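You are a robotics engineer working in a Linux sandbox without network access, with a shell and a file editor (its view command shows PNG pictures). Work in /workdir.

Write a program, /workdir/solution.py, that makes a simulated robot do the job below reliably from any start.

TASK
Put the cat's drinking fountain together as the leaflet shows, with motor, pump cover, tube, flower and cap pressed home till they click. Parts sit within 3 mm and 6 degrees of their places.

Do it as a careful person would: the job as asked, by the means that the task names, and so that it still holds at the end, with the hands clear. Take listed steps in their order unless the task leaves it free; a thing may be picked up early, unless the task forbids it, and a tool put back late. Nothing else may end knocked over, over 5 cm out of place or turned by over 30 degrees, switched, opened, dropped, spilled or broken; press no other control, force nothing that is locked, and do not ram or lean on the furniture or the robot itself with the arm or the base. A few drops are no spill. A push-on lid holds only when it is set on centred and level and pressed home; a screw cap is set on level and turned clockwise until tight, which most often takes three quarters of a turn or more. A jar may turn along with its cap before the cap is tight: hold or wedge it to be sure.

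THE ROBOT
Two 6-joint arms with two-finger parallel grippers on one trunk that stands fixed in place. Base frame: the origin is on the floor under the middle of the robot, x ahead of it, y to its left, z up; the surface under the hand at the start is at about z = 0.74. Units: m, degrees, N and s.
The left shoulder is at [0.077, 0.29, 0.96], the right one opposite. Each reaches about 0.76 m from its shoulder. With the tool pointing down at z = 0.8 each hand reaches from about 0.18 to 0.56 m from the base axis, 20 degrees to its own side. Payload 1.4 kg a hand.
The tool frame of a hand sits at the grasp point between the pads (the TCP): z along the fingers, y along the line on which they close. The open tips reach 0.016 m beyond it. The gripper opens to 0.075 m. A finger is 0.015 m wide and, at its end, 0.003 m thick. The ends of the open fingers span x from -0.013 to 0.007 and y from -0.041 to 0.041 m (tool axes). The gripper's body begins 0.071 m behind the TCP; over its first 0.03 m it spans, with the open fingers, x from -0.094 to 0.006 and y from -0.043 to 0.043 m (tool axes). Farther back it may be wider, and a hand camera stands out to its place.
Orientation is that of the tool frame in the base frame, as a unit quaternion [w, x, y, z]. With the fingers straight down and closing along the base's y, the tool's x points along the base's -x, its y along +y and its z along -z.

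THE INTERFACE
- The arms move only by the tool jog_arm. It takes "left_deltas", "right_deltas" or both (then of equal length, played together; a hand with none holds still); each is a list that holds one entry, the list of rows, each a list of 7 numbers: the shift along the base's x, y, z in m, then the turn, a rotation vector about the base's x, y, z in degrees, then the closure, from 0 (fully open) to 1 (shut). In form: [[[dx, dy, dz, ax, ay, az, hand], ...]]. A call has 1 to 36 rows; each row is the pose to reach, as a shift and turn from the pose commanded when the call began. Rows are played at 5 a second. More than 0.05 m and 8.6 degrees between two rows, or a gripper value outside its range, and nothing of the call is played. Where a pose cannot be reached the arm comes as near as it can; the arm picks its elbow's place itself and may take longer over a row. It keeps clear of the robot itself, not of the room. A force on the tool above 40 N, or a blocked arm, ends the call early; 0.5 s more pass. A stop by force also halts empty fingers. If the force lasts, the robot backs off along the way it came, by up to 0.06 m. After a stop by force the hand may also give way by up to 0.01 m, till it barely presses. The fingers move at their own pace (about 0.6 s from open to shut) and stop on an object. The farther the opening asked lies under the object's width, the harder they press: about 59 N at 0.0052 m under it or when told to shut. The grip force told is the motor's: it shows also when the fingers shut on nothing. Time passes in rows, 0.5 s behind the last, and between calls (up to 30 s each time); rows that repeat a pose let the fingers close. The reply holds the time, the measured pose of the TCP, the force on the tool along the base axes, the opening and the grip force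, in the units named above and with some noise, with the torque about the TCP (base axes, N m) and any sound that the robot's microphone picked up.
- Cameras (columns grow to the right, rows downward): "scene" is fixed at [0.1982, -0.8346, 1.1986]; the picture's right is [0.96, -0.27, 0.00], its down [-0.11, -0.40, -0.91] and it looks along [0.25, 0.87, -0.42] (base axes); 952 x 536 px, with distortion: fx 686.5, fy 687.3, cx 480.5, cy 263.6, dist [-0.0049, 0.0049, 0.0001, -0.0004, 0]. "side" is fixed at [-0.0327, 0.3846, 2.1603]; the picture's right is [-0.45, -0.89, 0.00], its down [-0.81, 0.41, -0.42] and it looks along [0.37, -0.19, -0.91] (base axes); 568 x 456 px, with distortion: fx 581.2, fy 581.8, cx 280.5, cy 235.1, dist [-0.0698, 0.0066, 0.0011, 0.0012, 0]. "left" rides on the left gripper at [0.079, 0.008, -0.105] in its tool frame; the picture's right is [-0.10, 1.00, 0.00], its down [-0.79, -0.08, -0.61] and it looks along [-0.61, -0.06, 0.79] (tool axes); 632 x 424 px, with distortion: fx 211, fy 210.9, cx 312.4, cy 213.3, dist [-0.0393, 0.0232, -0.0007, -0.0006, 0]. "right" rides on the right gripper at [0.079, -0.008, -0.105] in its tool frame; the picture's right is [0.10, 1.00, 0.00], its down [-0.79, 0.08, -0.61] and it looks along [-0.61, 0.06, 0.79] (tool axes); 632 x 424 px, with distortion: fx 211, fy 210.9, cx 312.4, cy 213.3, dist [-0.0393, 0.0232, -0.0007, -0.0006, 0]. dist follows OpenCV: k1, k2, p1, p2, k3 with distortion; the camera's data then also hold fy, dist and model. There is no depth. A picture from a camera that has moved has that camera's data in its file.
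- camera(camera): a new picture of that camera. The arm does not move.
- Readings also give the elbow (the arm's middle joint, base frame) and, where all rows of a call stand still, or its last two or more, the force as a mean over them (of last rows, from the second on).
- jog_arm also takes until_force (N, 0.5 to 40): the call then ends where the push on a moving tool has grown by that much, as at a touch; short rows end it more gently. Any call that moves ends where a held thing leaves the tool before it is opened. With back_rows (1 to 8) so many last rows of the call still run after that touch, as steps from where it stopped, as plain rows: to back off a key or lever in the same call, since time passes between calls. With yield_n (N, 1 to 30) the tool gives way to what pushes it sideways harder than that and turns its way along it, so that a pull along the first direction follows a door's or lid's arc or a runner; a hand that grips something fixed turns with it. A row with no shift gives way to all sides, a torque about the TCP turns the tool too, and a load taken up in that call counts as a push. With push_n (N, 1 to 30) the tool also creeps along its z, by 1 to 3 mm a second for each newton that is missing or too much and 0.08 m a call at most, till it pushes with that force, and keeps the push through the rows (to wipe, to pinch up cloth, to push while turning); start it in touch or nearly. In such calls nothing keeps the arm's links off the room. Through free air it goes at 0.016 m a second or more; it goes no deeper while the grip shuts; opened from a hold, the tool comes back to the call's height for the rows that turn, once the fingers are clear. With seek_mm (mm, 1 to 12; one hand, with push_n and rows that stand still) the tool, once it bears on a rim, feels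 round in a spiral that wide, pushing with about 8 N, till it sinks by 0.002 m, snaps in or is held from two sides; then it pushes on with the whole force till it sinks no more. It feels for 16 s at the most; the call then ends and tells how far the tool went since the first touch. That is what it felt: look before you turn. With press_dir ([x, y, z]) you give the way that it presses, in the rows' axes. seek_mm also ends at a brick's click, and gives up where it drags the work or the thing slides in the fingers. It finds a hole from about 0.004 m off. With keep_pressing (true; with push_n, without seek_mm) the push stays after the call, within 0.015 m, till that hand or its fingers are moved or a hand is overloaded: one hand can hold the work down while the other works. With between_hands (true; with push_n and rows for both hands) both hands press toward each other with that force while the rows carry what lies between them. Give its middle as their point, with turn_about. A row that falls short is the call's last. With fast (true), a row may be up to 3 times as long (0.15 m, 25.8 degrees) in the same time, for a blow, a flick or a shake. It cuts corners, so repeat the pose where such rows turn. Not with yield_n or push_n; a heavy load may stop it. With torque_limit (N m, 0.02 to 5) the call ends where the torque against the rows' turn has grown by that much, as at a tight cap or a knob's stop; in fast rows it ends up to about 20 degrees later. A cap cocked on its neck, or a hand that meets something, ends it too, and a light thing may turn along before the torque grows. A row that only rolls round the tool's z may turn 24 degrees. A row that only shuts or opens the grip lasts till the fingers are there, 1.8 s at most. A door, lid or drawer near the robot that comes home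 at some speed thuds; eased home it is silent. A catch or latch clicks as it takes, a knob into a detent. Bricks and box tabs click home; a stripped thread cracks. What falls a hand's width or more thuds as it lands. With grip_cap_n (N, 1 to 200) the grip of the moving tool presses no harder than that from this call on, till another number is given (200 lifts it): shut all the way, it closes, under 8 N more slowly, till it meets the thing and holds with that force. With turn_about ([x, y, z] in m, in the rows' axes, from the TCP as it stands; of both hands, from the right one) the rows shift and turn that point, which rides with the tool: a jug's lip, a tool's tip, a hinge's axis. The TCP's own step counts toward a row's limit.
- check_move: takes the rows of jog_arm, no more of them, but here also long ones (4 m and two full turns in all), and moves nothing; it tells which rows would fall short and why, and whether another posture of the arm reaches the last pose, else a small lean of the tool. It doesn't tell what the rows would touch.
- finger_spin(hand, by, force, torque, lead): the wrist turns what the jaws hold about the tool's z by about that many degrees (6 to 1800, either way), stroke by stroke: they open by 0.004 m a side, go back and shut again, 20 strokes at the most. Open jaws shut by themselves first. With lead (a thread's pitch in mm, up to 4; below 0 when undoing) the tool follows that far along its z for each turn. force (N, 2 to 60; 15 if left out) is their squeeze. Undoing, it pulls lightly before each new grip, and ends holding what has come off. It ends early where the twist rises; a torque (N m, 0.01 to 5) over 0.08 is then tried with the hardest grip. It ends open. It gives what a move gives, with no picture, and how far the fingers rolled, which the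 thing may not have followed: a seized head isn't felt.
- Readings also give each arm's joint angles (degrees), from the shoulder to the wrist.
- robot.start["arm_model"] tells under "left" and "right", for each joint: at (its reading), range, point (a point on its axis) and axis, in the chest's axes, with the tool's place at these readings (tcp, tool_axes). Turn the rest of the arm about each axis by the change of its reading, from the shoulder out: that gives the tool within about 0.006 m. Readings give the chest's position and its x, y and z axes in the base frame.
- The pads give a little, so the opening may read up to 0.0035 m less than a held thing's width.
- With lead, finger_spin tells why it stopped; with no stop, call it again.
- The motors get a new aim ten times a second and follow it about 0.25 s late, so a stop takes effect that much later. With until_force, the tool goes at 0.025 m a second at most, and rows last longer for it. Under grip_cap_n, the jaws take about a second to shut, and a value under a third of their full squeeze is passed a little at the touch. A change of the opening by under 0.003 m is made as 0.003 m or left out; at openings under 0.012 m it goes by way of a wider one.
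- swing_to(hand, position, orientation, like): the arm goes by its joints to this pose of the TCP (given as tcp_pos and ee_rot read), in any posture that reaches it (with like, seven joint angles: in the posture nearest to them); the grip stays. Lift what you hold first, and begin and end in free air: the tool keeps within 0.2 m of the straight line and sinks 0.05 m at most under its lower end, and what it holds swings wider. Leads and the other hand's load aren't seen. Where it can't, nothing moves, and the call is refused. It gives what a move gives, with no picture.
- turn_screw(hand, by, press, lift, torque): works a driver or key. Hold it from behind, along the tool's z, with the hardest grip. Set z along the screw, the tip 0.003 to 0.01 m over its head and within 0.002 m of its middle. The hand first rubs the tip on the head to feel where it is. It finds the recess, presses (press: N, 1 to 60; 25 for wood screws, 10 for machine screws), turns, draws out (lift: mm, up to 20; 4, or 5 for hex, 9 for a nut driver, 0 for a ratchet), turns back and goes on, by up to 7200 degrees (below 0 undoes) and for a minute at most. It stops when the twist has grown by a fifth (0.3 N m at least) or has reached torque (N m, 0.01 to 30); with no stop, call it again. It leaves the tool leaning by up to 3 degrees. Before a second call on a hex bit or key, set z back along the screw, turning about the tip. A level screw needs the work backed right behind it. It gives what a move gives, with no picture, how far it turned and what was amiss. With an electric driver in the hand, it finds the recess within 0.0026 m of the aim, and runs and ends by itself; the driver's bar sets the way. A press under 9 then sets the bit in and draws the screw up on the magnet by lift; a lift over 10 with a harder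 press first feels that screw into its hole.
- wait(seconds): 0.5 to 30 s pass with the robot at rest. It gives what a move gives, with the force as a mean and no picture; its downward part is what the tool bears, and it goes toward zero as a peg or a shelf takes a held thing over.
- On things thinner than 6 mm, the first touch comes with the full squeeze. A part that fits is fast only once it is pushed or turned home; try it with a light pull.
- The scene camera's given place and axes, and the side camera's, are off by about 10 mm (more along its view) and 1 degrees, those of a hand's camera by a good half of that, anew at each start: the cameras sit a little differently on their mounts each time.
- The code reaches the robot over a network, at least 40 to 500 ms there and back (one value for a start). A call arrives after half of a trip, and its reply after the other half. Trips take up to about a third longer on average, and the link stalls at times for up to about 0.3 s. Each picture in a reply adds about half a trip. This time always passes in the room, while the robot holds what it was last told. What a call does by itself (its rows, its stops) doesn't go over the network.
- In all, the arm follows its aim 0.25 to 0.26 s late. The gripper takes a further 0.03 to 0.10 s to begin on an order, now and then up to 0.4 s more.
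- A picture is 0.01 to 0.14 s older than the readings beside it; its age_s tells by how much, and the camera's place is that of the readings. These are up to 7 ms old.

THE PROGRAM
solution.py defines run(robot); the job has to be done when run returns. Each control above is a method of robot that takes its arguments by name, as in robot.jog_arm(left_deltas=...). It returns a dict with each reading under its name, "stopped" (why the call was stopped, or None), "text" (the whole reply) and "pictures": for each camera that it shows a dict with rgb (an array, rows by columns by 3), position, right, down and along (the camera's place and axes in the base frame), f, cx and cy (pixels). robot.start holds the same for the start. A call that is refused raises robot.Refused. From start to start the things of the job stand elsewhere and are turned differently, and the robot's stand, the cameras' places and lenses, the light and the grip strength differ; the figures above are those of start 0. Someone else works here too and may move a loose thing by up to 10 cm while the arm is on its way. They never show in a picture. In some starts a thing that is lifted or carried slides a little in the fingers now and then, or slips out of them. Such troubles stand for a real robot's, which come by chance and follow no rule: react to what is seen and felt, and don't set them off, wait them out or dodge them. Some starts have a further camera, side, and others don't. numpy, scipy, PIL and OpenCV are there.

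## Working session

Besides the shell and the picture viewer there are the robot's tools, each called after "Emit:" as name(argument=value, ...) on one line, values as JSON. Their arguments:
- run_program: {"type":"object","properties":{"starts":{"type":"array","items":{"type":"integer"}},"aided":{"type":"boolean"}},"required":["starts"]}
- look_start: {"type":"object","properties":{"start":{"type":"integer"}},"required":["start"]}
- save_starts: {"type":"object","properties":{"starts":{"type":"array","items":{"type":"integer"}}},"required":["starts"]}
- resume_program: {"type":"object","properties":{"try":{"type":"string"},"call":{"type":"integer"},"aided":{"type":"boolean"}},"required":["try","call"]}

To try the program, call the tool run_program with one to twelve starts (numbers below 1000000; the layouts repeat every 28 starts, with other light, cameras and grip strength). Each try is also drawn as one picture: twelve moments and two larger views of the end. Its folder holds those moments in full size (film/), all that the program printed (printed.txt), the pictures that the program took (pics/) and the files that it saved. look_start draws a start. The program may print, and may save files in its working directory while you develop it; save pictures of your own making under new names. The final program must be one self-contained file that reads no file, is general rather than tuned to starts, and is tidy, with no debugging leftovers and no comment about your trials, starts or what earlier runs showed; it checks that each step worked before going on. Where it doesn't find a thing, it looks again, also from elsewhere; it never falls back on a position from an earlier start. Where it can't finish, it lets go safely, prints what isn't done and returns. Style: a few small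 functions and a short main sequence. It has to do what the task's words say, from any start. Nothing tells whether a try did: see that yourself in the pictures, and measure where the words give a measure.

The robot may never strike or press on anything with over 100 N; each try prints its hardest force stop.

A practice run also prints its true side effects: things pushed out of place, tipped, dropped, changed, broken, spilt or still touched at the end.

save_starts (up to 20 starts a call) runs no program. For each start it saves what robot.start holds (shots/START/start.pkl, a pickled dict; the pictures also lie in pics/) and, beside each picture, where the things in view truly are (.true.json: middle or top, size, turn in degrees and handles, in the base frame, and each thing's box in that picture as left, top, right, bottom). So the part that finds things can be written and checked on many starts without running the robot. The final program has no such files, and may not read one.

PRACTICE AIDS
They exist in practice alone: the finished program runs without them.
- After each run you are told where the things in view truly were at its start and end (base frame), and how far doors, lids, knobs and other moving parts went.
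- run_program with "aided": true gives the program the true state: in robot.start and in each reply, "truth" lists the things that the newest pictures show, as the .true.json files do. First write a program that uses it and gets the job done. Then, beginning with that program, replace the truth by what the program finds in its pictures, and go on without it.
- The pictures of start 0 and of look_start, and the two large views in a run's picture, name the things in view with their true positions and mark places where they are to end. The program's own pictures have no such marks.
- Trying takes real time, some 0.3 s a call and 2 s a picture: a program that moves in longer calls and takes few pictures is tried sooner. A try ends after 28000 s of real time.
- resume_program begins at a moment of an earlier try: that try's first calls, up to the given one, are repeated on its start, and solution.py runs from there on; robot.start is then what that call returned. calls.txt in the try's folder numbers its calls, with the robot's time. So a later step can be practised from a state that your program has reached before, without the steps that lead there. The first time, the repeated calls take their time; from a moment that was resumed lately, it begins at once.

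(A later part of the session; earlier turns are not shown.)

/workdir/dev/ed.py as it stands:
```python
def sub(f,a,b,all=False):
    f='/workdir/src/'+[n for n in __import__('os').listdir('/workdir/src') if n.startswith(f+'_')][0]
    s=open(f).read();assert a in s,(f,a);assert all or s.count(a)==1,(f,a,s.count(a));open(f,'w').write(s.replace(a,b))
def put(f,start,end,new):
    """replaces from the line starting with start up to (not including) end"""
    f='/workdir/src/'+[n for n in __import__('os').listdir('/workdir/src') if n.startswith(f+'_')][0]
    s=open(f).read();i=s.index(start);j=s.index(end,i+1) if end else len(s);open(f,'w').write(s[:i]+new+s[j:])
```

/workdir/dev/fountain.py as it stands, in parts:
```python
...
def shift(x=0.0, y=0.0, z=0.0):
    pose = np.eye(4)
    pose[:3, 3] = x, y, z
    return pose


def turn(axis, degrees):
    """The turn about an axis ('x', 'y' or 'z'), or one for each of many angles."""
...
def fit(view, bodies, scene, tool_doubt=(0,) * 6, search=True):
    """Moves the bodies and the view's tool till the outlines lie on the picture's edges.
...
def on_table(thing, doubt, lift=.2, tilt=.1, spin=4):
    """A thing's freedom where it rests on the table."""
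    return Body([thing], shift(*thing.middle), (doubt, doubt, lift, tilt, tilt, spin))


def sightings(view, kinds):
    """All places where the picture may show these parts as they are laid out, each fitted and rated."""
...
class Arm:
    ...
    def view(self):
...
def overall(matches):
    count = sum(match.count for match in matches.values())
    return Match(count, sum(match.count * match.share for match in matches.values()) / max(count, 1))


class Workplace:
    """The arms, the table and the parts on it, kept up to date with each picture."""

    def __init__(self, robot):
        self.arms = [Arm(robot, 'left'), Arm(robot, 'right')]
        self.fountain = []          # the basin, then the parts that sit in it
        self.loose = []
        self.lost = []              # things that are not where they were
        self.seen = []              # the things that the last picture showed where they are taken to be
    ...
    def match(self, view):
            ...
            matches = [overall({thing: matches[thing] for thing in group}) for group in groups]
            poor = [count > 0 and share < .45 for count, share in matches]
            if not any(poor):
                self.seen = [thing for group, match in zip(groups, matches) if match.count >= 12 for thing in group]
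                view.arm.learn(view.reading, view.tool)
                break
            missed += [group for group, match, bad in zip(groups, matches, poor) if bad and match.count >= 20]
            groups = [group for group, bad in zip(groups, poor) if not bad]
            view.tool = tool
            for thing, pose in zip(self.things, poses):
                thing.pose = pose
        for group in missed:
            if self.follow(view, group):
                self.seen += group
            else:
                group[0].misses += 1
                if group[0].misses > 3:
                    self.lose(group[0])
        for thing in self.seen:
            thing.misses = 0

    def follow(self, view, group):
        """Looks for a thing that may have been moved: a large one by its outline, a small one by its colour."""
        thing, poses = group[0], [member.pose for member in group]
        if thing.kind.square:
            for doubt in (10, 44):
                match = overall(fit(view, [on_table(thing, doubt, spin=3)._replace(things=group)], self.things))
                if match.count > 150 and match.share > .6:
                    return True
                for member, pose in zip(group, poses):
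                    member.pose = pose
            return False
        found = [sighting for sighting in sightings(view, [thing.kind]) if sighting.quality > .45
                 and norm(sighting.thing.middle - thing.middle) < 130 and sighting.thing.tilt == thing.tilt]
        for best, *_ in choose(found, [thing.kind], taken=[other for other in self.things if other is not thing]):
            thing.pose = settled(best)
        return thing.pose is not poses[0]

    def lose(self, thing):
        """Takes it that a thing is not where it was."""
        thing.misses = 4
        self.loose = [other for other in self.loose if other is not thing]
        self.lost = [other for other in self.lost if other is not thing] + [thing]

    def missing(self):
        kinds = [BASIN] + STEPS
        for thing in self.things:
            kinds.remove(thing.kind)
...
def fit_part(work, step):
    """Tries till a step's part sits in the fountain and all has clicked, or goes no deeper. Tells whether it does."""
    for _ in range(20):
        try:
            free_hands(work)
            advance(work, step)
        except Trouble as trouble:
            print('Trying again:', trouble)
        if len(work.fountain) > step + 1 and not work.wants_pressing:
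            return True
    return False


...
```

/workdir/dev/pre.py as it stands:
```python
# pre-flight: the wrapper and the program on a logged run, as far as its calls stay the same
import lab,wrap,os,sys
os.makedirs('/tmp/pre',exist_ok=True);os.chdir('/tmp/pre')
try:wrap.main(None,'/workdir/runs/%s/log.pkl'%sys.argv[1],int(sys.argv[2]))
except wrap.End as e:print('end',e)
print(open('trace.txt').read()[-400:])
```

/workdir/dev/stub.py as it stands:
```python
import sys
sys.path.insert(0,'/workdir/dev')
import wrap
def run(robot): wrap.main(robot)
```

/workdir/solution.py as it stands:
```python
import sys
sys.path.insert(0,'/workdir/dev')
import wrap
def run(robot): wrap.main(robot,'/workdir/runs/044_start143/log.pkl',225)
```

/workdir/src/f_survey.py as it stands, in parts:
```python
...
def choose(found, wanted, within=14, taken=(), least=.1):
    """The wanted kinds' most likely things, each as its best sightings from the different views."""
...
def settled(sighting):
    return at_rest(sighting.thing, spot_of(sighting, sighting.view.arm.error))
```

```bash
cd /workdir/dev; cat > /tmp/e.py <<'E'
from ed import *
put('h','    def follow(self, view, group):','    def lose(self, thing):','''    def follow(self, view, group):
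        """Looks for a thing that may have been moved: a large one by its outline, a small one by its colour."""
        return self.follow_outline(view, group) if group[0].kind.square else self.follow_colour(view, group[0])

    def follow_outline(self, view, group):
        middle, poses = group[0].middle, [thing.pose for thing in group]

        def tried(doubt, angle):
            set_poses(group, shift(*middle) @ turn('z', angle) @ shift(*-middle) @ poses)
            count, share = overall(fit(view, [on_table(group[0], doubt, spin=3)._replace(things=group)], self.things))
            return share * (count > 150), [thing.pose for thing in group]

        share, found = tried(10, 0)
        if share <= .6:
            share, found = max((tried(44, angle) for angle in range(-30, 31, 6)), key=lambda entry: entry[0])
        set_poses(group, found if share > .6 else poses)
        return share > .6

    def follow_colour(self, view, thing):
        found = [sighting for sighting in sightings(view, [thing.kind]) if sighting.quality > .45
                 and norm(sighting.thing.middle - thing.middle) < 130 and sighting.thing.tilt == thing.tilt]
        if chosen := choose(found, [thing.kind], taken=[other for other in self.things if other is not thing]):
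            thing.pose = settled(chosen[0][0])
        return bool(chosen)

''')
sub('h','''            view.tool = tool
            for thing, pose in zip(self.things, poses):
                thing.pose = pose
''','''            view.tool = tool
            set_poses(self.things, poses)
''')
sub('h','''class Workplace:''','''def set_poses(things, poses):
    for thing, pose in zip(things, poses):
        thing.pose = pose


class Workplace:''')
sub('k','for _ in range(20):','for _ in range(28):')
E
PYTHONPATH=. python /tmp/e.py; cat ../src/f_survey.py; python -c "import lab"; python lint.py
```

```text
# ---------------------------------------------------------------- surveying the table

def spot_of(sighting, error):
    """Where a sighted thing's middle lies in the plane, if the arm's readings have this error."""
    thing, view = sighting.thing, sighting.view
    tool = view.arm.truly(view.reading, error)
    eye, middle = apply(tool @ inv(view.tool), np.array([view.eye, thing.middle]))
    return at_level(eye, middle, Thing(thing.kind, resting(thing.kind, thing.tilt)).middle[2])[:2]


def agree(one, other, within):
    axis = 2 if one.lying else 0
    turned_alike = one.pose[:3, axis] @ other.pose[:3, axis] > .9 or not (one.lying or one.kind is BASIN)
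    return (one.kind is other.kind and one.tilt == other.tilt and turned_alike
            and norm(one.middle - other.middle) < within)


def choose(found, wanted, within=14, taken=(), least=.1):
    """The wanted kinds' most likely things, each as its best sightings from the different views."""
    groups, ranked = [], sorted(found, key=lambda other: other.quality)
    for seed in found:
        alike = [other for other in ranked if agree(seed.thing, other.thing, within)]
        groups.append(sorted({other.view: other for other in alike}.values(), key=lambda other: -other.quality))
    wanted, taken, chosen = list(wanted), list(taken), []
    for group in sorted(groups, key=lambda group: -sum(sighting.quality ** 2 for sighting in group)):
        thing = group[0].thing
        if thing.kind in wanted and apart(thing, taken) and sum(sighting.quality ** 2 for sighting in group) > least:
            wanted.remove(thing.kind)
            taken.append(thing)
            chosen.append(group)
    return chosen


def calibrate(arms, views):
    """Finds the arms' errors roughly, as those that put each part in one place from all views."""
    marks = (SLEEVE, FLOAT, CARTRIDGE, CAP, FLOWER, MOTOR, COVER, HOLDER, DISH)
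    found = [sighting for view in views for sighting in sightings(view, marks)]
    groups = choose([sighting for sighting in found if sighting.quality > .3], marks, within=70)

    def misfit(values):
        errors = dict(zip(arms, values.reshape(2, 9) * ARM_DOUBT))
        spots = [np.array([spot_of(sighting, errors[sighting.view.arm]) for sighting in group]) for group in groups]
        drift = [step_between(view.reading, view.arm.truly(view.reading, errors[view.arm]))[:3] for view in views]
        return np.concatenate([(spot - spot.mean(0)).ravel() / 2.5 for spot in spots] + [values, np.ravel(drift) / 12])

    values = least_squares(misfit, np.zeros(18), loss='soft_l1', max_nfev=12).x
    for arm, error in zip(arms, values.reshape(2, 9) * ARM_DOUBT):
        arm.error, arm.error_spread = error, np.diag(ARM_DOUBT / 3) ** 2


def at_rest(thing, spot):
    """The pose in which a thing comes to rest on the table at this spot."""
    axis = thing.pose[:3, 2 if thing.lying else 0]
    return shift(*spot) @ turn('z', angle_of(axis[1], axis[0])) @ resting(thing.kind, thing.tilt)


def settled(sighting):
    return at_rest(sighting.thing, spot_of(sighting, sighting.view.arm.error))
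unused ['_', '__init__', 'run']
undefined []
long function rim_points 30
long function fit 46
long function next_move 33
local edges {'eye'}
2121 lines; [0, 0, 0, 0]
```

```bash
cd /workdir/dev; timeout 400 env PYTHONPATH=/workdir/dev:$PYTHONPATH python pre.py 044_start44 83 | tail -5 | cut -c1-200; timeout 500 env PYTHONPATH=/workdir/dev:$PYTHONPATH python mock.py 0 3 | tail -8 | cut -c1-200
```

```text
#83 NEXT_MOVE  flower[484.1 200.8 753.3] 
#83  plan left lean 10 r 434 joints [13. 49. 81. 42. 90. -0.] to [428. 480. 740.] False
#83 PICK  left flower[484.1 200.8 753.3] [-1.8  0.5 36.8]
#84    jog l travel [507.7  -9.8 847.6] lag [-1.9  1.1 -1. ] F -0.0 w 29.7 

Trying again: the fingers did not close on the tube
Trying again: the fingers did not close on the tube
Trying again: the fingers did not close on the tube
Trying again: the fingers did not close on the tube
Trying again: the fingers did not close on the tube
Trying again: the fingers did not close on the tube
Not fitted: tube, cartridge, float, filter holder, filter, filter, filter, filter, dish, flower, cap
3 268 calls 185s
```

```bash
cd /workdir; sed -n 120,270p src/b_parts.py; cat src/e_arm.py
```

```text
DISH = Kind(
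    'dish',
    [Solid('grey', 78, 80, 0, 21, square=True), Solid('grey', 0, 80, 0, 17.7, square=True),
     Solid('grey', 10, 13.97, 17, 35)],
    [Rim(79.86, 20.43, FOOT, shape='square'), Rim(79.84, .01, FOOT, shape='square'), Rim(10.02, 35.22, HOLLOW),
     Rim(13.94, 34.58, TOP), Rim(50.14, 17.35, HOLLOW, dots=16), Rim(62.17, 17.33, HOLLOW, dots=24)],
    width=28, grip=21, mouth=116, home=72.7, proud=1.7)
FLOWER = Kind(
    'flower', [Solid('white', 0, 26.5, 15, 18.6), Solid('white', 0, 13.24, 0, 16), Solid('white', 0, 5.35, 18, 26.7)],
    [Rim(27.98, 18.29, FOOT, shape='petals'), Rim(5.51, 26.4, TOP), Rim(5.42, 18.85, HOLLOW)],
    width=11, grip=20, mouth=130, home=117.6, proud=6.3, faces=((18.6, 17),), turns=(0, 15, 30), tilts=(0, 47, 180),
    under=13, underside=(Rim(13.24, 0, FOOT), Rim(9.2, 0, FOOT), Rim(27.98, 15, FOOT, shape='petals')))
CAP = Kind(
    'cap', [Solid('yellow', 0, 10.75, 0, 15.5)],
    [Rim(10.71, .19, FOOT), Rim(10.68, 15.37, TOP)],
    width=22, grip=4.5, mouth=144, home=136, faces=((15.5, 4),), tilts=(0, 90, 180), under=4,
    underside=(Rim(5.5, 0, FOOT),), mark=(0, 3, 8.3))
STEPS = [MOTOR, ROTOR, COVER, SLEEVE, TUBE, CARTRIDGE, FLOAT, HOLDER] + [FILTER] * 4 + [DISH, FLOWER, CAP]


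@dataclass(eq=False)
class Thing:
    kind: Kind
    pose: np.ndarray        # of the middle of its foot, z along its axis
    failed: tuple = ()      # the arms and the tool's orientations with which it could not be taken
    doubtful: bool = False  # whether it may lie another way up than it is taken to
    misses: int = 0         # how many pictures in a row should have shown it and did not

    @property
    def middle(self):
        return apply(self.pose, np.array([0, 0, self.kind.height / 2]))

    @property
    def tilt(self):
        return min(self.kind.tilts, key=lambda tilt: abs(np.cos(np.radians(tilt)) - self.pose[2, 2]))

    @property
    def lying(self):
        return 0 < self.tilt < 180

    @property
    def upturned(self):
        return self.tilt > 120

    def edges(self, eye):
        """Its edges, in its own frame, for an eye there: points, directions along and outward, sides."""
        rims = self.kind.rims
        if self.tilt > 0:
            rims = [rim for rim in rims if rim.shape != 'blades'] + [*self.kind.underside]
        pieces = [rim_points(rim, eye) for rim in rims] + [flank_points(solid, eye) for solid in self.kind.solids]
        points, along, outward, sides = map(np.concatenate, zip(*pieces))
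        return points, along, outward, sides * (self.pose[2, 2] > .6)


def spread(solid, flat):
    """How far points (x, y) lie from a solid's axis, in its own sense: round or square."""
    x, y = flat[..., 0] - solid.x, flat[..., 1] - solid.y
    return np.maximum(abs(x), abs(y)) if solid.square else np.hypot(x, y)


def outside(solid, points):
    """How far points (in the thing's frame) lie outside a solid, taken without its hole."""
    return np.maximum(spread(solid, points) - solid.outer, abs(points[..., 2] - (solid.low + solid.high) / 2)
                      - (solid.high - solid.low) / 2)


def resting(kind, tilt=0):
    """The pose of a part that rests on the table with its middle over the origin."""
    pose = turn('y', tilt) @ shift(z=-kind.height / 2)
    corners = np.array([(solid.outer, 0, z) for solid in kind.solids for z in (solid.low, solid.high)])
    return raised(pose, TABLE - apply(pose, corners)[:, 2].min())


def hits(solid, points, eye, slack):
    """Which lines of sight from the points to the eye pass through the solid, shrunk by slack."""
    way = eye - points
    way = np.where(abs(way) < 1e-6, 1e-6, way)
    reach = solid.outer - slack
    a = ([solid.x - reach, solid.y - reach, solid.low + slack] - points) / way
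    b = ([solid.x + reach, solid.y + reach, solid.high - slack] - points) / way
    first, last = np.maximum(np.minimum(a, b).max(1), 0), np.minimum(np.maximum(a, b).min(1), 1)
    nearest = (([solid.x, solid.y] - points[:, :2]) * way[:, :2]).sum(1) / (way[:, :2] ** 2).sum(1)
    at_first, at_last, at_nearest = (spread(solid, points + way * t[:, None])
                                     for t in (first, last, np.clip(nearest, first, last)))
    inside_hole = np.maximum(at_first, at_last) < solid.inner + slack if solid.inner else False
    return (last > first) & (solid.square | (at_nearest < reach)) & ~np.asarray(inside_hole)


def rim_points(rim, eye):
    """Points along a rim with their outward directions."""
    radius, spacing = rim.radius, 2.5
    if rim.shape in ('square', 'bead'):
        along = np.arange(10 - radius, radius - 9, spacing)
        outward, sides = np.tile([1.0, 0, 0], (len(along), 1)), 4
        points = np.c_[np.full(len(along), radius), along, 0 * along]
    elif rim.shape == 'petals':
        arc = np.radians(np.arange(-40, 41, 16))
        outward, sides = np.c_[np.cos(arc), np.sin(arc), 0 * arc], 8
        points = 10 * outward + [radius - 10, 0, 0]
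    elif rim.shape == 'blades':
        along, face = np.tile([5.5, 7, 8.5, 10], 2), np.repeat([1.0, -1], 4)
        outward, sides = np.c_[0 * face, face, 0 * face], 8
        points = np.c_[along, .7 * face, 0 * face]
    elif rim.dots:
        arc = np.radians(np.arange(0, 360 * (norm(eye) < (400 if rim.dots > 8 else 260)), 60))
        outward, sides = np.c_[np.cos(arc), np.sin(arc), 0 * arc], rim.dots
        points = (2 if rim.dots > 8 else 1.4) * outward + [radius, 0, 0]
    else:
        outward, sides = np.array([[1.0, 0, 0]]), max(12, int(2 * np.pi * radius / spacing))
        points = radius * outward
    turns = turn('z', (np.arange(sides) + (rim.shape == 'petals') / 2) * 360 / sides)
    points = apply(turns, points).reshape(-1, 3) + [rim.x, rim.y, rim.height]
    outward = apply(turns, outward).reshape(-1, 3)
    along = np.cross([0, 0, 1], outward)
    if rim.shape == 'bead':
        upward = unit(np.cross(along, eye - points))
        points = points + 1.8 * upward * np.sign(upward[:, 2:])
    near = (outward * (eye - points)).sum(1, keepdims=True) > 0
    return points, along, outward, np.where(near, *rim.sides)


def flank_points(solid, eye):
    """Points along the two lines where a round solid's wall turns away from the eye."""
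    toward = eye[:2] - [solid.x, solid.y]
    heights = np.arange(solid.low + 2.5, solid.high - 1, 1.8)
    if solid.square or norm(toward) < 1.2 * solid.outer or len(heights) < 4:
        heights = heights[:0]
    spread_by = np.arccos(min(1, solid.outer / (norm(toward) + 1e-9)))
    arc = np.repeat(np.arctan2(toward[1], toward[0]) + np.array([spread_by, -spread_by]), len(heights))
    outward = np.c_[np.cos(arc), np.sin(arc), 0 * arc]
    points = solid.outer * outward + np.c_[solid.x + 0 * arc, solid.y + 0 * arc, np.tile(heights, 2)]
    return points, 0 * points + [0, 0, 1], outward, 0 * points


def hidden(points, eye, things, owner=None):
    """Which points the things hide from the eye."""
    behind = np.zeros(len(points), bool)
    rays = unit(points - eye)
    for thing in things:
        near = norm(np.cross(rays, thing.middle - eye), axis=1) < 1.5 * thing.kind.radius + thing.kind.height / 2
        if near.any():
            frame, slack = inv(thing.pose), .6 if thing is owner else -.5
            for solid in thing.kind.solids:
                behind[near] |= hits(solid, apply(frame, points[near]), apply(frame, eye), slack)
    return behind




# ---------------------------------------------------------------- the arms

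UPPER_ARM, FOREARM, ELBOW_BEND, WRIST, HAND = 264.0, 252.2, 13.77, 74.0, (44.0, 0.0, 166.3)
JOINT_RANGES = np.array([(-145, 170), (-85, 115), (ELBOW_BEND + 13, 172), (-85, 85), (5, 175), (-115, 115)])
WIDEST = 75.0
PAD, TIP = 11.0, 16.0       # how far beyond the TCP the fingers take a part, and where they end
WRIST_GIVE = 5.7            # degrees for each newton metre
# How far an arm's readings may be off: each joint's (degrees), then the place of its base (mm).
ARM_DOUBT = np.array([.5, .6, 1.5, 2, 1.5, 2.5, 12, 4, 5])


def pose_in(reply, hand):
    pose = shift(*1000 * np.array(reply[hand + '_tcp_pos']))
    pose[:3, :3] = Rotation.from_quat(np.roll(reply[hand + '_ee_rot'], -1)).as_matrix()
    return pose


class Arm:
    """One arm. Its poses are true ones: what the pictures show of its readings' error is allowed for."""

    def __init__(self, robot, hand):
        self.robot, self.hand, self.side = robot, hand, 1 if hand == 'left' else -1
        self.base = np.array([60.0, 300 * self.side, 960])
        self.reply, self.opening, self.post = robot.start, WIDEST, None
        self.error, self.error_spread = np.zeros(9), np.diag(ARM_DOUBT ** 2)
        self.upward = self.reading[2, :3]   # which way was up, in the tool's axes, when a picture last placed it
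        self.mount, self.mount_share = None, -1
        self.lag = np.zeros(3)              # how far the tool has fallen behind its commands since it last moved freely
        self.bracing = np.zeros(6)          # how far the joints are told to go on, against a push
        self.clicks = 0                     # how many parts were heard to click home, less those that popped out again
        self.held = self.grip = None        # the thing in its fingers, and that thing's pose in the tool's frame

    def joints(self, poses):
        wrist = apply(poses, -np.array([HAND]))[..., 0, :] - self.base
        swing = angle_of(wrist[..., 1], wrist[..., 0])
        rest = turn('z', -swing) @ poses
        pitch = angle_of(rest[..., 0, 2], rest[..., 2, 2]) % 360
        rest = turn('y', -pitch) @ rest
        out = norm(wrist[..., :2], axis=-1) - 20 - WRIST * np.sin(np.radians(pitch))
        up = wrist[..., 2] - WRIST * np.cos(np.radians(pitch))
        stretch = (out ** 2 + up ** 2 - UPPER_ARM ** 2 - FOREARM ** 2) / (2 * UPPER_ARM * FOREARM)
        bend = np.arccos(np.clip(stretch, -1, 1))
        shoulder = angle_of(out, up) - angle_of(FOREARM * np.sin(bend), UPPER_ARM + FOREARM * np.cos(bend))
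        elbow = np.degrees(bend) + ELBOW_BEND
        return np.stack([-self.side * swing, shoulder, elbow, pitch - shoulder - elbow,
                         90 - self.side * angle_of(-rest[..., 1, 2], rest[..., 2, 2]),
                         -self.side * angle_of(-rest[..., 0, 1], rest[..., 0, 0])], -1)

    def tool_at(self, joints):
        swing, shoulder, elbow, pitch, sway, roll = np.moveaxis(joints, -1, 0)
        return (shift(*self.base) @ turn('z', -self.side * swing) @ shift(x=20) @ turn('y', shoulder)
                @ shift(z=UPPER_ARM) @ turn('y', elbow - ELBOW_BEND) @ shift(z=FOREARM)
                @ turn('y', pitch + ELBOW_BEND) @ shift(z=WRIST)
                @ turn('x', self.side * (90 - sway)) @ turn('z', -self.side * roll) @ shift(*HAND))

    def truly(self, reading, error=None):
        return self.pose_for(self.joints(reading), error)

    def pose_for(self, joints, error=None):
        """The tool's true pose at these joint readings."""
        error = self.error if error is None else error
        return shifted(self.tool_at(joints + error[:6]), error[6:])

    def joints_for(self, poses):
        """The joint readings at which the tool truly has these poses."""
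        return self.joints(shifted(poses, -self.error[6:])) - self.error[:6]

    def elbow(self, poses):
        """The least that the elbow may be bent by: when it is nearly straight, the readings go far wrong."""
        read, ideal = self.joints_for(poses)[..., 2], self.joints(poses)[..., 2]
        return np.minimum(read, ideal) - .3 * abs(read - ideal)

    def leeway(self, poses):
        """How many degrees the joints stay from their limits."""
        joints = self.joints_for(poses)
        joints[..., 2] = self.elbow(poses)
        return np.minimum(joints - JOINT_RANGES[:, 0], JOINT_RANGES[:, 1] - joints).min(-1)

    def distance(self, points):
        return norm((points - self.base - self.error[6:])[..., :2], axis=-1)

    def heading(self, point):
        return angle_of(point[1] - self.base[1], point[0] - self.base[0])

    def within_reach(self, poses):
        """The poses, drawn in where they are too far out, and with no joint past its end."""
        inward = unit((self.base - poses[..., :3, 3]) * [1, 1, 0])
        options = np.array([shifted(poses, by * inward) for by in range(0, 120, 3)])
        first = (self.elbow(options) > JOINT_RANGES[2, 0]).argmax(0)
        return self.pose_for(np.clip(self.joints_for(shifted(poses, 3 * first[..., None] * inward)), *JOINT_RANGES.T))

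    def error_effect(self, reading):
        """How each of the nine errors shifts and turns the tool."""
        tool = self.truly(reading)
        steps = [step_between(tool, self.truly(reading, self.error + .01 * way)) for way in np.eye(9)]
        return np.transpose(steps) / .01

    def doubt(self, reading):
        """How far the tool may be from where it is taken to be, along and about its own axes."""
        effect = np.kron(np.eye(2), reading[:3, :3].T) @ self.error_effect(reading)
        tipped = max(np.degrees(norm(reading[2, :3] - self.upward)) - 20, 0)
        play = np.repeat([1.3 + .06 * tipped, .2 + .016 * tipped], 3)
        return np.sqrt(np.diag(effect @ self.error_spread @ effect.T)) + play

    def learn(self, reading, seen):
        """Takes in that a picture showed the tool at one pose while it read another."""
        effect, self.upward = self.error_effect(reading), reading[2, :3]
        self.error_spread += np.diag([.03] * 3 + [.08] * 3 + [.7] * 3) ** 2
        noise = np.diag([1, 1, 1, .3, .3, .3]) ** 2
        gain = self.error_spread @ effect.T @ inv(effect @ self.error_spread @ effect.T + noise)
        self.error = self.error + gain @ step_between(self.truly(reading), seen)
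        self.error[6:] += step_between(self.truly(reading), seen)[:3]
        self.error_spread -= gain @ effect @ self.error_spread

    @property
    def reading(self):
        return pose_in(self.reply, self.hand)

    @property
    def tool(self):
        return self.truly(self.reading)

    @property
    def width(self):
        return 1000 * self.reply[self.hand + '_width']

    @property
    def push(self):
        """With how many newtons the tool presses down."""
        return self.reply.get(self.hand + '_mean force', self.reply[self.hand + '_ft_force'])[2]

    @property
    def holds(self):
        return self.held is not None and self.width > 3

    def listen(self, reply):
        heard = ' '.join(re.findall('heard:.*', reply['text']))
        self.clicks += len(re.findall('snap|click', heard)) - heard.count('pop')
        return reply

    def view(self):
        picture = self.listen(self.robot.camera(camera=self.hand))['pictures'][self.hand]
        if self.mount_share < .9 and self.opening == WIDEST:
            mount, share = true_mount(picture, self.reading, self.width)
            if share > self.mount_share:
                self.mount, self.mount_share = mount, share
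        view = View(picture, self.tool, self.mount)
        view.blank_out(self.tool, self.width)
        view.arm, view.reading = self, self.reading
        return view

    def move(self, poses, pace=30.0, rest=2, **options):
        """Moves through the poses with at most pace mm a row, and rests there."""
        rows = [self.reading]
        for pose in poses:
            start, step = rows[-1], step_between(rows[-1], self.tool_at(self.joints_for(pose)))
            count = int(max(norm(step[:3]) / pace, norm(step[3:]) / 7)) + 1
            rows += [stepped(start, step * k / count) for k in range(1, count + 1)]
        rows += rows[-1:] * rest
        for first in range(0, len(rows) - 1, 36):
            steps = [step_between(rows[first], row) / [1000, 1000, 1000, 1, 1, 1] for row in rows[first + 1:first + 37]]
            deltas = [[*step.tolist(), 1 - self.opening / WIDEST] for step in steps]
            try:
                self.reply = self.listen(self.robot.jog_arm(**{self.hand + '_deltas': [deltas]}, **options))
            except self.robot.Refused as refusal:
                raise Trouble(f'a move of the {self.hand} arm was refused') from refusal
            if self.reply['stopped'] or 'meet the other arm' in self.reply['text']:
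                self.lag, self.bracing = np.zeros(3), np.zeros(6)
                raise Trouble(f'the {self.hand} arm was stopped')
        self.lag = self.lag + (rows[-1] - self.reading)[:3, 3]

    def nudge(self, step, pace=10.0):
        self.move([stepped(self.tool, np.r_[step, 0, 0, 0][:6])], pace)

    def bear(self, down, push):
        """Goes down by a step, with the soft wrist braced against a push: it would give way, and shove sideways."""
        joints, before = self.joints_for(self.tool), self.bracing
        levers = np.degrees(((self.pose_for(joints + np.eye(6)) - self.tool) @ shift(z=TIP))[:, 2, 3]) / 1000
        self.bracing = -WRIST_GIVE * max(push, 0) * levers * [0, 0, 0, 1, 1, 0]
        self.move([raised(self.pose_for(joints + self.bracing - before), -down)], 3)

    def relax(self):
        """Stops pushing sideways."""
        if norm(self.lag[:2]) > 4:
            self.nudge(-self.lag * [1, 1, 0])

    def rise(self, by):
        self.move([self.within_reach(raised(self.tool, by))], 8)

    def off(self, pose):
        """How far the tool is from a pose; height and turns count less."""
        return norm(step_between(self.tool, pose) * [1, 1, .4, .4, .4, .4])

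    def steer(self, pose, within=1.5):
        """Goes to a pose in free air, and makes up for how far the soft joints fall short."""
        for _ in range(5):
            if self.off(pose) < within:
                return
            self.nudge(step_between(self.tool, pose) * [1, 1, 1, .8, .8, .8])
            if self.push > 14 or norm(self.lag[:2]) > 8:
                self.relax()
                raise Blocked(f'the {self.hand} hand met something')
        if self.off(pose) > within + 3:
            raise Trouble(f'the {self.hand} hand does not get there')

    def set_fingers(self, opening, **options):
        self.opening = float(np.clip(opening, 0, WIDEST))
        self.move([], rest=6, **options)
```

```bash
cd /workdir; cat src/g_clear.py src/i_plan.py
```

```text
# ---------------------------------------------------------------- keeping clear

FINE = CELL / 2
BENCH = 172, 430, 892      # how far forward, sideways and up the robot keeps its hands off its own stand
FINGER_BACK = np.r_[FINGER_INNER, [(-60, 2, -34), (-80, 2, -46), (-96, 2, -54)]]


def along_line(corners, spacing):
    corners = np.array(corners, float)
    return np.concatenate([np.linspace(a, b, int(norm(b - a) / spacing) + 1, endpoint=False)
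                           for a, b in zip(corners, corners[1:])] + [corners[-1:]])


@cache
def hand_points(opening):
    """Points all over the gripper, its camera and the camera's line of sight (tool axes)."""
    flank = [(6, 13, -25), (-43, 6, -25), (6, 22, -48), (-96, 6, -54)]
    finger = np.concatenate([along_line(line, 9) for line in (FINGER_OUTER, FINGER_BACK, FINGER_BACK + [0, 4, 0],
                                                              flank, [(6, 0, 10), (6, 0, -66)])])
    palm = lattice(np.linspace(-94, 6, 9), np.linspace(-48, 48, 6), [-66])
    wrist = np.r_[lattice([-78, -10], [-30, 30], [-110, -160, -200, -240]),
                  lattice([-140, -110], [-35, 0, 35], [-135, -195])]
    camera = unit(lattice([-1, 0, 1], [-1, 0, 1], [0, 1])) * [22, 30, 22] + [88, 0, -120]
    lines = [along_line([(-10, 0, -113), (70, 0, -113)], 12), along_line([(16, 0, -35), (79, 0, -105)], 9)]
    return np.concatenate(both_fingers(finger, opening) + [palm, wrist, camera] + lines)


@cache
def skin_points(kind, spacing):
    """Points all over a part's outside."""
    pieces = []
    for solid in kind.solids:
        across, up = (np.linspace(low, high, int((high - low) / spacing) + 2)
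                      for low, high in ((-solid.outer, solid.outer), (solid.low, solid.high)))
        points = lattice(across, across, up)
        out = spread(solid._replace(x=0, y=0), points)
        points[:, :2] *= (np.clip(out, solid.inner, solid.outer) / (out + 1e-9))[:, None]
        skin = (out > solid.outer - spacing) | (out >= solid.inner - spacing) & np.isin(points[:, 2], up[[0, -1]])
        pieces.append(points[skin] + [solid.x, solid.y, 0])
    return np.concatenate(pieces)


def cells_of(points):
    index = np.floor((points[..., :2] - GRID[0, 0, :2]) / FINE + 1).astype(int)
    return np.clip(index[..., 0], 0, 2 * len(GRID) - 1), np.clip(index[..., 1], 0, 2 * len(GRID[0]) - 1)


def disc(radius):
    return cv2.getStructuringElement(cv2.MORPH_ELLIPSE, (2 * round(radius / FINE) + 1,) * 2)


def height_map(things):
    heights = np.zeros((2 * len(GRID), 2 * len(GRID[0])), np.float32)
    for thing in things:
        points = apply(thing.pose, skin_points(thing.kind, 1.4))
        np.maximum.at(heights, cells_of(points), np.float32(points[:, 2] - TABLE))
    return heights


def table_map(views, things):
    """Where the table is: the bare wood that the views show, and the things that stand on it."""
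    wood = np.max([bare_wood(view, shades(view)) for view in views], 0)
    wood = np.kron(cv2.blur(wood, (3, 3)), np.ones((2, 2))) > .6
    table = cv2.morphologyEx(np.uint8(wood | (cv2.dilate(height_map(things), disc(8)) > 0)), cv2.MORPH_CLOSE, disc(22))
    patches, _ = ndimage.label(ndimage.binary_fill_holes(cv2.morphologyEx(table, cv2.MORPH_OPEN, disc(14))))
    return patches == np.bincount(patches[patches > 0], minlength=2).argmax()


def room_map(table):
    """The heights of what may stand round the table: all behind and beside it is taken for a wall."""
    before = np.cumsum(table[::-1], 0)[::-1] > 0
    return np.float32(np.clip(8 * (FINE * ndimage.distance_transform_edt(~before) - 6), 0, 600))


def over_bench(points, margin):
    """How far points have to rise to be clear of the robot's stand."""
    near = (points[..., 0] < BENCH[0] + margin) & (abs(points[..., 1]) < BENCH[1] + margin)
    return near * (BENCH[2] + margin - points[..., 2])


class Ground:
    """The heights over the table of what a hand has to keep clear of."""

    def __init__(self, things, room):
        heights, self.room, self.near_room = height_map(things), room, cv2.dilate(room, disc(30))
        self.grown = cache(lambda margin: cv2.dilate(heights, disc(margin)))

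    def crowding(self, points):
        """A cost for each set of points: the higher, the nearer they come to something."""
        cells, above = cells_of(points), points[..., 2] - TABLE
        limits = ((self.grown(2), 1, 25), (self.grown(6), 2, 1), (self.grown(12), 3, .3), (self.room, -9, 2))
        cost = sum(weight * np.sqrt((heights[cells] + spare > above).sum(-1)) for heights, spare, weight in limits)
        return np.where(over_bench(points, 0).max(-1) > 0, np.inf, cost)

    def closeness(self, points):
        """A cost for each set of points that comes within a finger's width of something."""
        return 7 * np.sqrt((self.grown(16)[cells_of(points)] + TABLE > points[..., 2]).sum(-1))

    def intrusion(self, points):
        """How deep each set of points comes into what may stand round the table, or near it."""
        return (self.near_room[cells_of(points)] + TABLE - points[..., 2]).max(-1).clip(0)

    def lift(self, points):
        """How far each set of points has to rise to pass well over everything."""
        needed = np.maximum(self.grown(24)[cells_of(points)] + 20, 55)
        return np.maximum(needed + TABLE - points[..., 2], over_bench(points, 5)).max(-1).clip(0)


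# ---------------------------------------------------------------- planning

BATCH = 1000    # so many poses are rated at a time, to spare memory
HOP = 3.0       # the cost of setting a part down on the way and gripping it anew
TAKE, LEAVE = 16, 10    # how much wider than a part the fingers open to take it, and to leave it in its seat


def grasp_at(height, lean):
    """The tool's pose in a part's frame when it has this lean and its fingertips are at this height."""
    tip = 5 * np.cos(np.radians(lean)) + 6 * abs(np.sin(np.radians(lean)))
    return shift(z=height + tip) @ pointing(0, lean) @ shift(z=-PAD)


def grasps_for(thing, ends=()):
    """The tool's poses in a part's frame from which it can be taken. One that is upside down is taken from its foot."""
    kind = thing.kind
    leans = range(-120, 121, 5) if thing.lying else range(0 if kind.square else -50, 51, 5)
    if thing.upturned:
        return np.array([shift(z=kind.height) @ turn('x', 180) @ grasp_at(kind.under, lean) for lean in leans])
    return np.array([turn('z', spin) @ grasp_at(kind.grip, lean)
                     for lean in leans for spin in range(0, 90 if kind.square else 1, 15)]
                    + [grasp_at(height, lean) for height in ends for lean in leans if abs(lean) > 60])


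def opening_for(kind, grasp):
    """How wide the fingers open round a part on the table. At its foot or from that side they pass its widest place."""
    return TAKE + (2 * kind.radius if grasp[2, 2] > .5 or (grasp @ shift(z=PAD))[2, 3] < 8 else kind.width)


def spins_for(kind):
    """The turns about its axis that leave a part as it is."""
    return turn('z', np.arange(0, 360, 90 if kind.square else 15))


def strain(arm, tools, ground, opening, rise, seat=False, most=25):
    """How awkward the tool's poses are to come down to from rise mm higher; endless where they cannot be had."""
    if len(tools) > BATCH:
        return np.concatenate([strain(arm, tools[first:first + BATCH], ground, opening, rise, seat, most)
                               for first in range(0, len(tools), BATCH)])
    cost = np.full(len(tools), np.inf)
    leeway = np.minimum(arm.leeway(tools), arm.leeway(raised(tools, rise)))
    fine = leeway > 0
    tools, hand = tools[fine], np.float32(hand_points(min(opening, WIDEST)))
    lean, wrist = angle_of(-tools[:, 2, 0], -tools[:, 2, 2]), arm.joints_for(tools)[:, 4:] - [90, 0]
    points, steep = apply(np.float32(tools), hand), (abs(lean - 10) > 32) & (not seat)
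    cost[fine] = (ground.crowding(points) + steep * ground.closeness(points[:, hand[:, 2] < -45])
                  + ((lean - 8) / (14 if seat else 45)) ** 2 + ((wrist / [60, 140]) ** 2).sum(1)
                  + 2 * np.maximum(1 - leeway[fine] / 25, 0) ** 2)
    return np.where(cost < most, cost, np.inf)


def strain_at(arm, kind, places, grasps, ground, seat=False, most=25):
    """The same for each place, each grasp of a part there and each spin, if the fingers point down and close level."""
    holds = spins_for(kind) @ grasps[:, None]
    upward = np.einsum('pi,gsij->jpgs', places[:, 2, :3], holds[..., :3, 1:3])
    slant = np.where(places[:, 2, 2] > .6, .15, .55)[:, None, None]
    place, grasp, spin = fine = np.nonzero((abs(upward[0]) < slant) & (upward[1] < (-.25 if arm.held else -.5)))
    opening, rise = (LEAVE, max(kind.mouth + 12, 85) - kind.home) if seat else (TAKE, 20)
    cost = np.full(upward.shape[1:], np.inf)
    tools = raised(places[place] @ holds[grasp, spin], kind.drop * seat)
    cost[fine] = strain(arm, tools, ground, kind.width + opening, rise, seat, most)
    return cost


def free_places(work, thing, ground, tilts, barred=False):
    """Poses in which a part can rest on the table with one of these tilts, clear of the edge and of all else."""
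    kind, skin, found = thing.kind, skin_points(thing.kind, 10), []
    spots = GRID[::7, ::7].reshape(-1, 3) * [1, 1, 0]
    spots = spots[np.min([arm.distance(spots) for arm in work.arms], 0) < 580]
    for tilt in sorted(tilts):
        lying = 0 < tilt < 180
        free = cv2.erode(np.uint8(work.table), disc(36 if kind.tumbles and tilt > 45 else 16)) > 0
        free &= (ground.grown(12) == 0) & ~np.asarray(barred)
        open_spots = spots[free[cells_of(spots)]]
        for heading in range(0, 360, 30) if lying else range(0, 90 if kind.square else 1, 15):
            places = shifted(np.tile(turn('z', heading) @ resting(kind, tilt), (len(open_spots), 1, 1)), open_spots)
            places = places[free[cells_of(apply(places, skin))].all(-1)]
            places = places[np.argsort(norm(places[:, :3, 3] - (work.basin.middle + thing.middle) / 2, axis=1))]
            found.append(places[:120:4] if lying else places[:100 if kind.square else 200])
    return np.concatenate(found)


def exposure(work, kind, places, ground):
    """A cost for each place on the table: the higher, the nearer a part is there to the edge or to other things."""
    room = FINE * ndimage.distance_transform_edt(work.table & (ground.grown(2) == 0))
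    least = room[cells_of(apply(places, skin_points(kind, 10)))].min(-1)
    return np.interp(least, (12, 45), (1.5, 0))[:, None, None]


def free_seats(work, kind):
    """The seats for a part that are still empty, in the basin's frame."""
    seats = [shift(x, y, kind.home) for x, y in kind.seats]
    taken = [(inv(work.basin.pose) @ thing.pose)[:3, 3] for thing in work.fountain if thing.kind is kind]
    return np.array([seat for seat in seats if all(norm(seat[:3, 3] - spot) > 10 for spot in taken)])


def stations(work, thing, ground, barred):
    """Poses on the table for a part that is to leave a barred area, or else to be turned nearer to upright.

    A hand low over the table turns by a right angle at most. So a part that is upside down is first laid
    on its side, and a part may be let go askew, to settle by itself.
    """
    if barred is not None:
        return free_places(work, thing, ground, {thing.tilt, 0}, barred)
    if thing.upturned:
        return raised(free_places(work, thing, ground, (76, 84) if thing.kind is FLOWER else (90, 102)), 8)
    return free_places(work, thing, ground, (0, thing.kind.steady))


Move = namedtuple('Move', 'arm grasp place is_seat')


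def next_move(work, thing, barred=None, ends=()):
    """The first move on the easiest way for a part to its seat or its next station.

    The way may lead over places on the table where the part is gripped anew or by the other hand.
    """
    kind, ground, grasps = thing.kind, work.ground(thing), grasps_for(thing, ends)

    def costs(places, seat=False):
        return np.stack([strain_at(arm, kind, places, grasps, ground, seat) for arm in work.arms], 1)

    here, tools = costs(thing.pose[None])[0], thing.pose @ spins_for(kind) @ grasps[:, None]
    for arm, tool in thing.failed:
        here[work.arms.index(arm)] += 4 * (np.einsum('gsij,ij->gs', tools[..., :3, :3], tool[:3, :3]) > 2.8)
    if to_seat := barred is None and (thing.tilt == 0 or kind is TUBE):
        goals = free_seats(work, kind)
        at_goals = costs(work.basin.pose @ goals, True).min(-1)
    else:
        goals = stations(work, thing, ground, barred)
        at_goals = costs(goals).min(-1) + exposure(work, kind, goals, ground) / 2
        at_goals += at_goals.min((1, 2), keepdims=True, initial=np.inf) + 2.5 * (goals[:, 2:3, 2:3] < .999)
    onward = direct = at_goals.min(0, initial=np.inf)
    if (here.min(-1) + direct).min() >= here.min() + direct.min() + HOP:
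        stops = free_places(work, thing, ground, {thing.tilt, 0} if to_seat else {thing.tilt})
        at_stops = costs(stops).min(-1) + exposure(work, kind, stops, ground) / 2
        for _ in range(2):
            via = at_stops + (at_stops + onward).min((1, 2), keepdims=True, initial=np.inf) + HOP
            onward = np.minimum(direct, via.min(0, initial=np.inf))
    total = here + onward[..., None]
    if np.isinf(total.min()):
        return next_move(work, thing, barred, kind.ends) if kind.ends != ends else None
    hand, grasp, spin = np.unravel_index(total.argmin(), total.shape)
    arrives = direct[hand, grasp] <= onward[hand, grasp]
    place = goals[at_goals[:, hand, grasp].argmin()] if arrives else stops[via[:, hand, grasp].argmin()]
    return Move(work.arms[hand], spins_for(kind)[spin] @ grasps[grasp], place, arrives and to_seat)


def spun_to_suit(work, arm, places, seat=False):
    """Which of the places suits the part as it lies in the fingers, and turned how."""
    kind = arm.held.kind
    cost = strain_at(arm, kind, places, inv(arm.grip)[None], work.ground(arm.held), seat, 120)[:, 0]
    if np.isinf(cost.min(initial=np.inf)):
        raise Trouble(f'the {kind.name} lies badly in the fingers')
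    place, spin = np.unravel_index(cost.argmin(), cost.shape)
    return places[place] @ spins_for(kind)[spin]


def swept(thing, by, margin):
    """The part of the table that a thing passes over when it is shifted, with a margin."""
    points = apply(thing.pose, skin_points(thing.kind, 10))
    area = outline_mask(height_map([]).shape, [np.c_[cells_of(np.r_[points, points + by])[::-1]]])
    return cv2.dilate(area, disc(margin)) > 0


def in_the_way(work, area):
    return [thing for thing in work.loose if area[cells_of(apply(thing.pose, skin_points(thing.kind, 10)))].any()]


def ease_of(work, thing, places, ground, seat=False):
    """How awkward it is, with the better arm, to grip a part in each of these places."""
    return np.min([strain_at(arm, thing.kind, places, grasps_for(thing), ground, seat) for arm in work.arms], (0, 2, 3))


def hindrance(work, basin):
    """How awkward a fountain about here makes it to take the farthest parts, and to get at the seats by its wall."""
    tube, sleeve, dish = (Thing(kind, raised(basin.pose, kind.home)) for kind in (TUBE, SLEEVE, DISH))
    begun = Ground([basin, tube, sleeve], work.room)
    grown = Ground([Thing(DISH, shifted(dish.pose, [15, aside, 0])) for aside in (-15, 15)] + [basin, tube], work.room)
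    far = [thing for thing in work.loose if work.nearest(thing.middle).distance(thing.middle) > 530 and not thing.lying]
    seated = [Thing(kind, basin.pose @ shift(*kind.seats[0], kind.home)) for kind in (CARTRIDGE, FLOAT)]
    return (sum(min(ease_of(work, thing, thing.pose[None], grown)[0], 15) for thing in far)
            + sum(min(ease_of(work, thing, thing.pose[None], begun, True)[0], 60) for thing in seated))


def basin_shift(work):
    """The shift of the basin that brings it well within reach and disturbs the fewest parts."""
    def effort(by):
        left, right = (arm.distance(work.basin.middle + by) for arm in work.arms)
        reach = (.12 * max(min(left, right) - 510, 0) + np.interp(left, (510, 545, 590), (0, 1.5, 7))
                 + np.interp(right, (530, 570, 610), (0, 1.5, 6)))
        if not by.any():
            return reach
        if not work.table[cells_of(apply(shifted(work.basin.pose, by), lattice([-88, 88], [-88, 88], [0])))].all():
            return np.inf
        aside = in_the_way(work, swept(work.basin, by, 14))
        return reach + 1.5 + norm(by) / 70 + sum(1 + 5 * thing.kind.square for thing in aside)

    shifts = lattice(np.arange(-150, 1, 10.0), np.arange(-120, 121, 20.0), [0])
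    best, least = np.zeros(3), np.inf
    for cost, by in sorted(((effort(by), by) for by in shifts), key=lambda option: option[0]):
        if cost < least and (cost := cost + hindrance(work, Thing(BASIN, shifted(work.basin.pose, by)))) < least:
            best, least = by, cost
    return best


def wall_grasp(work, by):
    """The arm and the grasp of the basin's wall with which it is best shifted."""
    grasps = np.array([turn('z', wall) @ shift(along, side * 77.6) @ grasp_at(BASIN.grip, lean)
                       for wall in range(0, 360, 90) for side in (-1, 1) for along in range(-45, 46, 15)
                       for lean in range(0, 41, 5)])
    tools, ground = work.basin.pose @ grasps, work.ground(work.basin)
    cost = np.array([strain(arm, tools, ground, 30, 35) + strain(arm, shifted(tools, by), ground, 30, 35)
                     for arm in work.arms])
    if np.isinf(cost.min()):
        raise Trouble('the basin is out of reach')
    hand, grasp = np.unravel_index(cost.argmin(), cost.shape)
    return work.arms[hand], grasps[grasp]


def dragging_way(work, thing, way):
    """The direction in which a far part is best drawn: the given one, or more aside where the fountain is near."""
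    turns = np.arange(-75, 76, 25)
    ways, fountain = apply(turn('z', turns), way[None])[:, 0], swept(work.basin, 0, 20)
    places = shifted(np.tile(thing.pose, (len(ways), 1, 1)), 60 * ways)
    cost = ease_of(work, thing, places, Ground(work.fountain, work.room)).clip(max=25) + abs(turns) / 15
    return ways[np.argmin(cost + [(swept(thing, 100 * way, 0) & (fountain | ~work.table)).sum() / 5 for way in ways])]


def dragging_grasp(work, arm, thing):
    """The pose of the shut fingers, in a far part's frame, from which they come down on its top or behind its rim."""
    skin = apply(thing.pose, skin_points(thing.kind, 10))
    top = skin[norm((skin - thing.middle)[:, :2], axis=1) < thing.kind.radius + 1, 2].max()
    spot = shift(*thing.middle[:2], top + 6) @ turn('z', arm.heading(thing.middle))
    if thing.kind.square:
        spot = spot @ shift(-58 / abs((inv(thing.pose) @ spot)[:2, 0]).max())
    tools = np.array([spot @ pointing(0, lean) @ turn('z', roll) @ shift(z=-TIP)
                      for lean in range(20, 66, 5) for roll in (-90, 90)])
    cost = strain(arm, tools, work.ground(thing), 0, 20)
    if np.isinf(cost.min()):
        work.lose(thing)
        raise Trouble(f'the {thing.kind.name} is out of reach')
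    return inv(thing.pose) @ tools[cost.argmin()]


def pressing_grasp(work, thing):
    """The arm, the tool's pose in a seated part's frame and the opening with which fingertips best press on it."""
    ground = work.ground(thing)
    for height, opening in thing.kind.faces:
        grasps = np.concatenate([spins_for(thing.kind) @ grasp_at(height + 2, lean) for lean in range(0, 46, 5)])
        cost = np.array([sum(strain(arm, thing.pose @ grasps, ground, opening + wider, 30, True) for wider in (0, 8))
                         for arm in work.arms])
        if np.isfinite(cost.min()):
            hand, grasp = np.unravel_index(cost.argmin(), cost.shape)
            return work.arms[hand], raised(grasps[grasp], 4), opening
    raise Trouble(f'the {thing.kind.name} is out of reach')
```

```bash
cd /workdir; cp dev/stub.py solution.py; cd dev; python -c "import lab"; timeout 400 env PYTHONPATH=/workdir/dev:$PYTHONPATH python pre.py 041_start144 130 | tail -4 | cut -c1-160; ls ../runs | sed 's/.*start//' | sort -n | uniq | tr '\n' ' '
```

```text
#129    jog l steer [495.9 280.3 789.9] lag [-1.9  1.9 -1.1] F 0.5 w 55.6 
#130   look l corr [-0.3 -0.3 -0.2 -0.1 -0.  -0.1]   basi 81/98
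#131    jog l steer [495.5 279.9 789.8] lag [-1.9  1.9 -1.1] F 0.5 w 55.6 

0 1 2 3 4 5 6 7 8 9 10 11 12 17 19 21 26 27 29 37 42 44 45 46 47 49 54 55 56 57 58 62 63 67 69 71 73 74 75 76 78 79 80 81 82 100 101 102 103 116 117 120 122 124 125 126 127 128 131 133 136 137 138 139 140 141 142 143 144 146 147 148 149 150 151 154 155 157 158 160 162 163 165 168 169 170 173 176 179 180 181 184 187 
```

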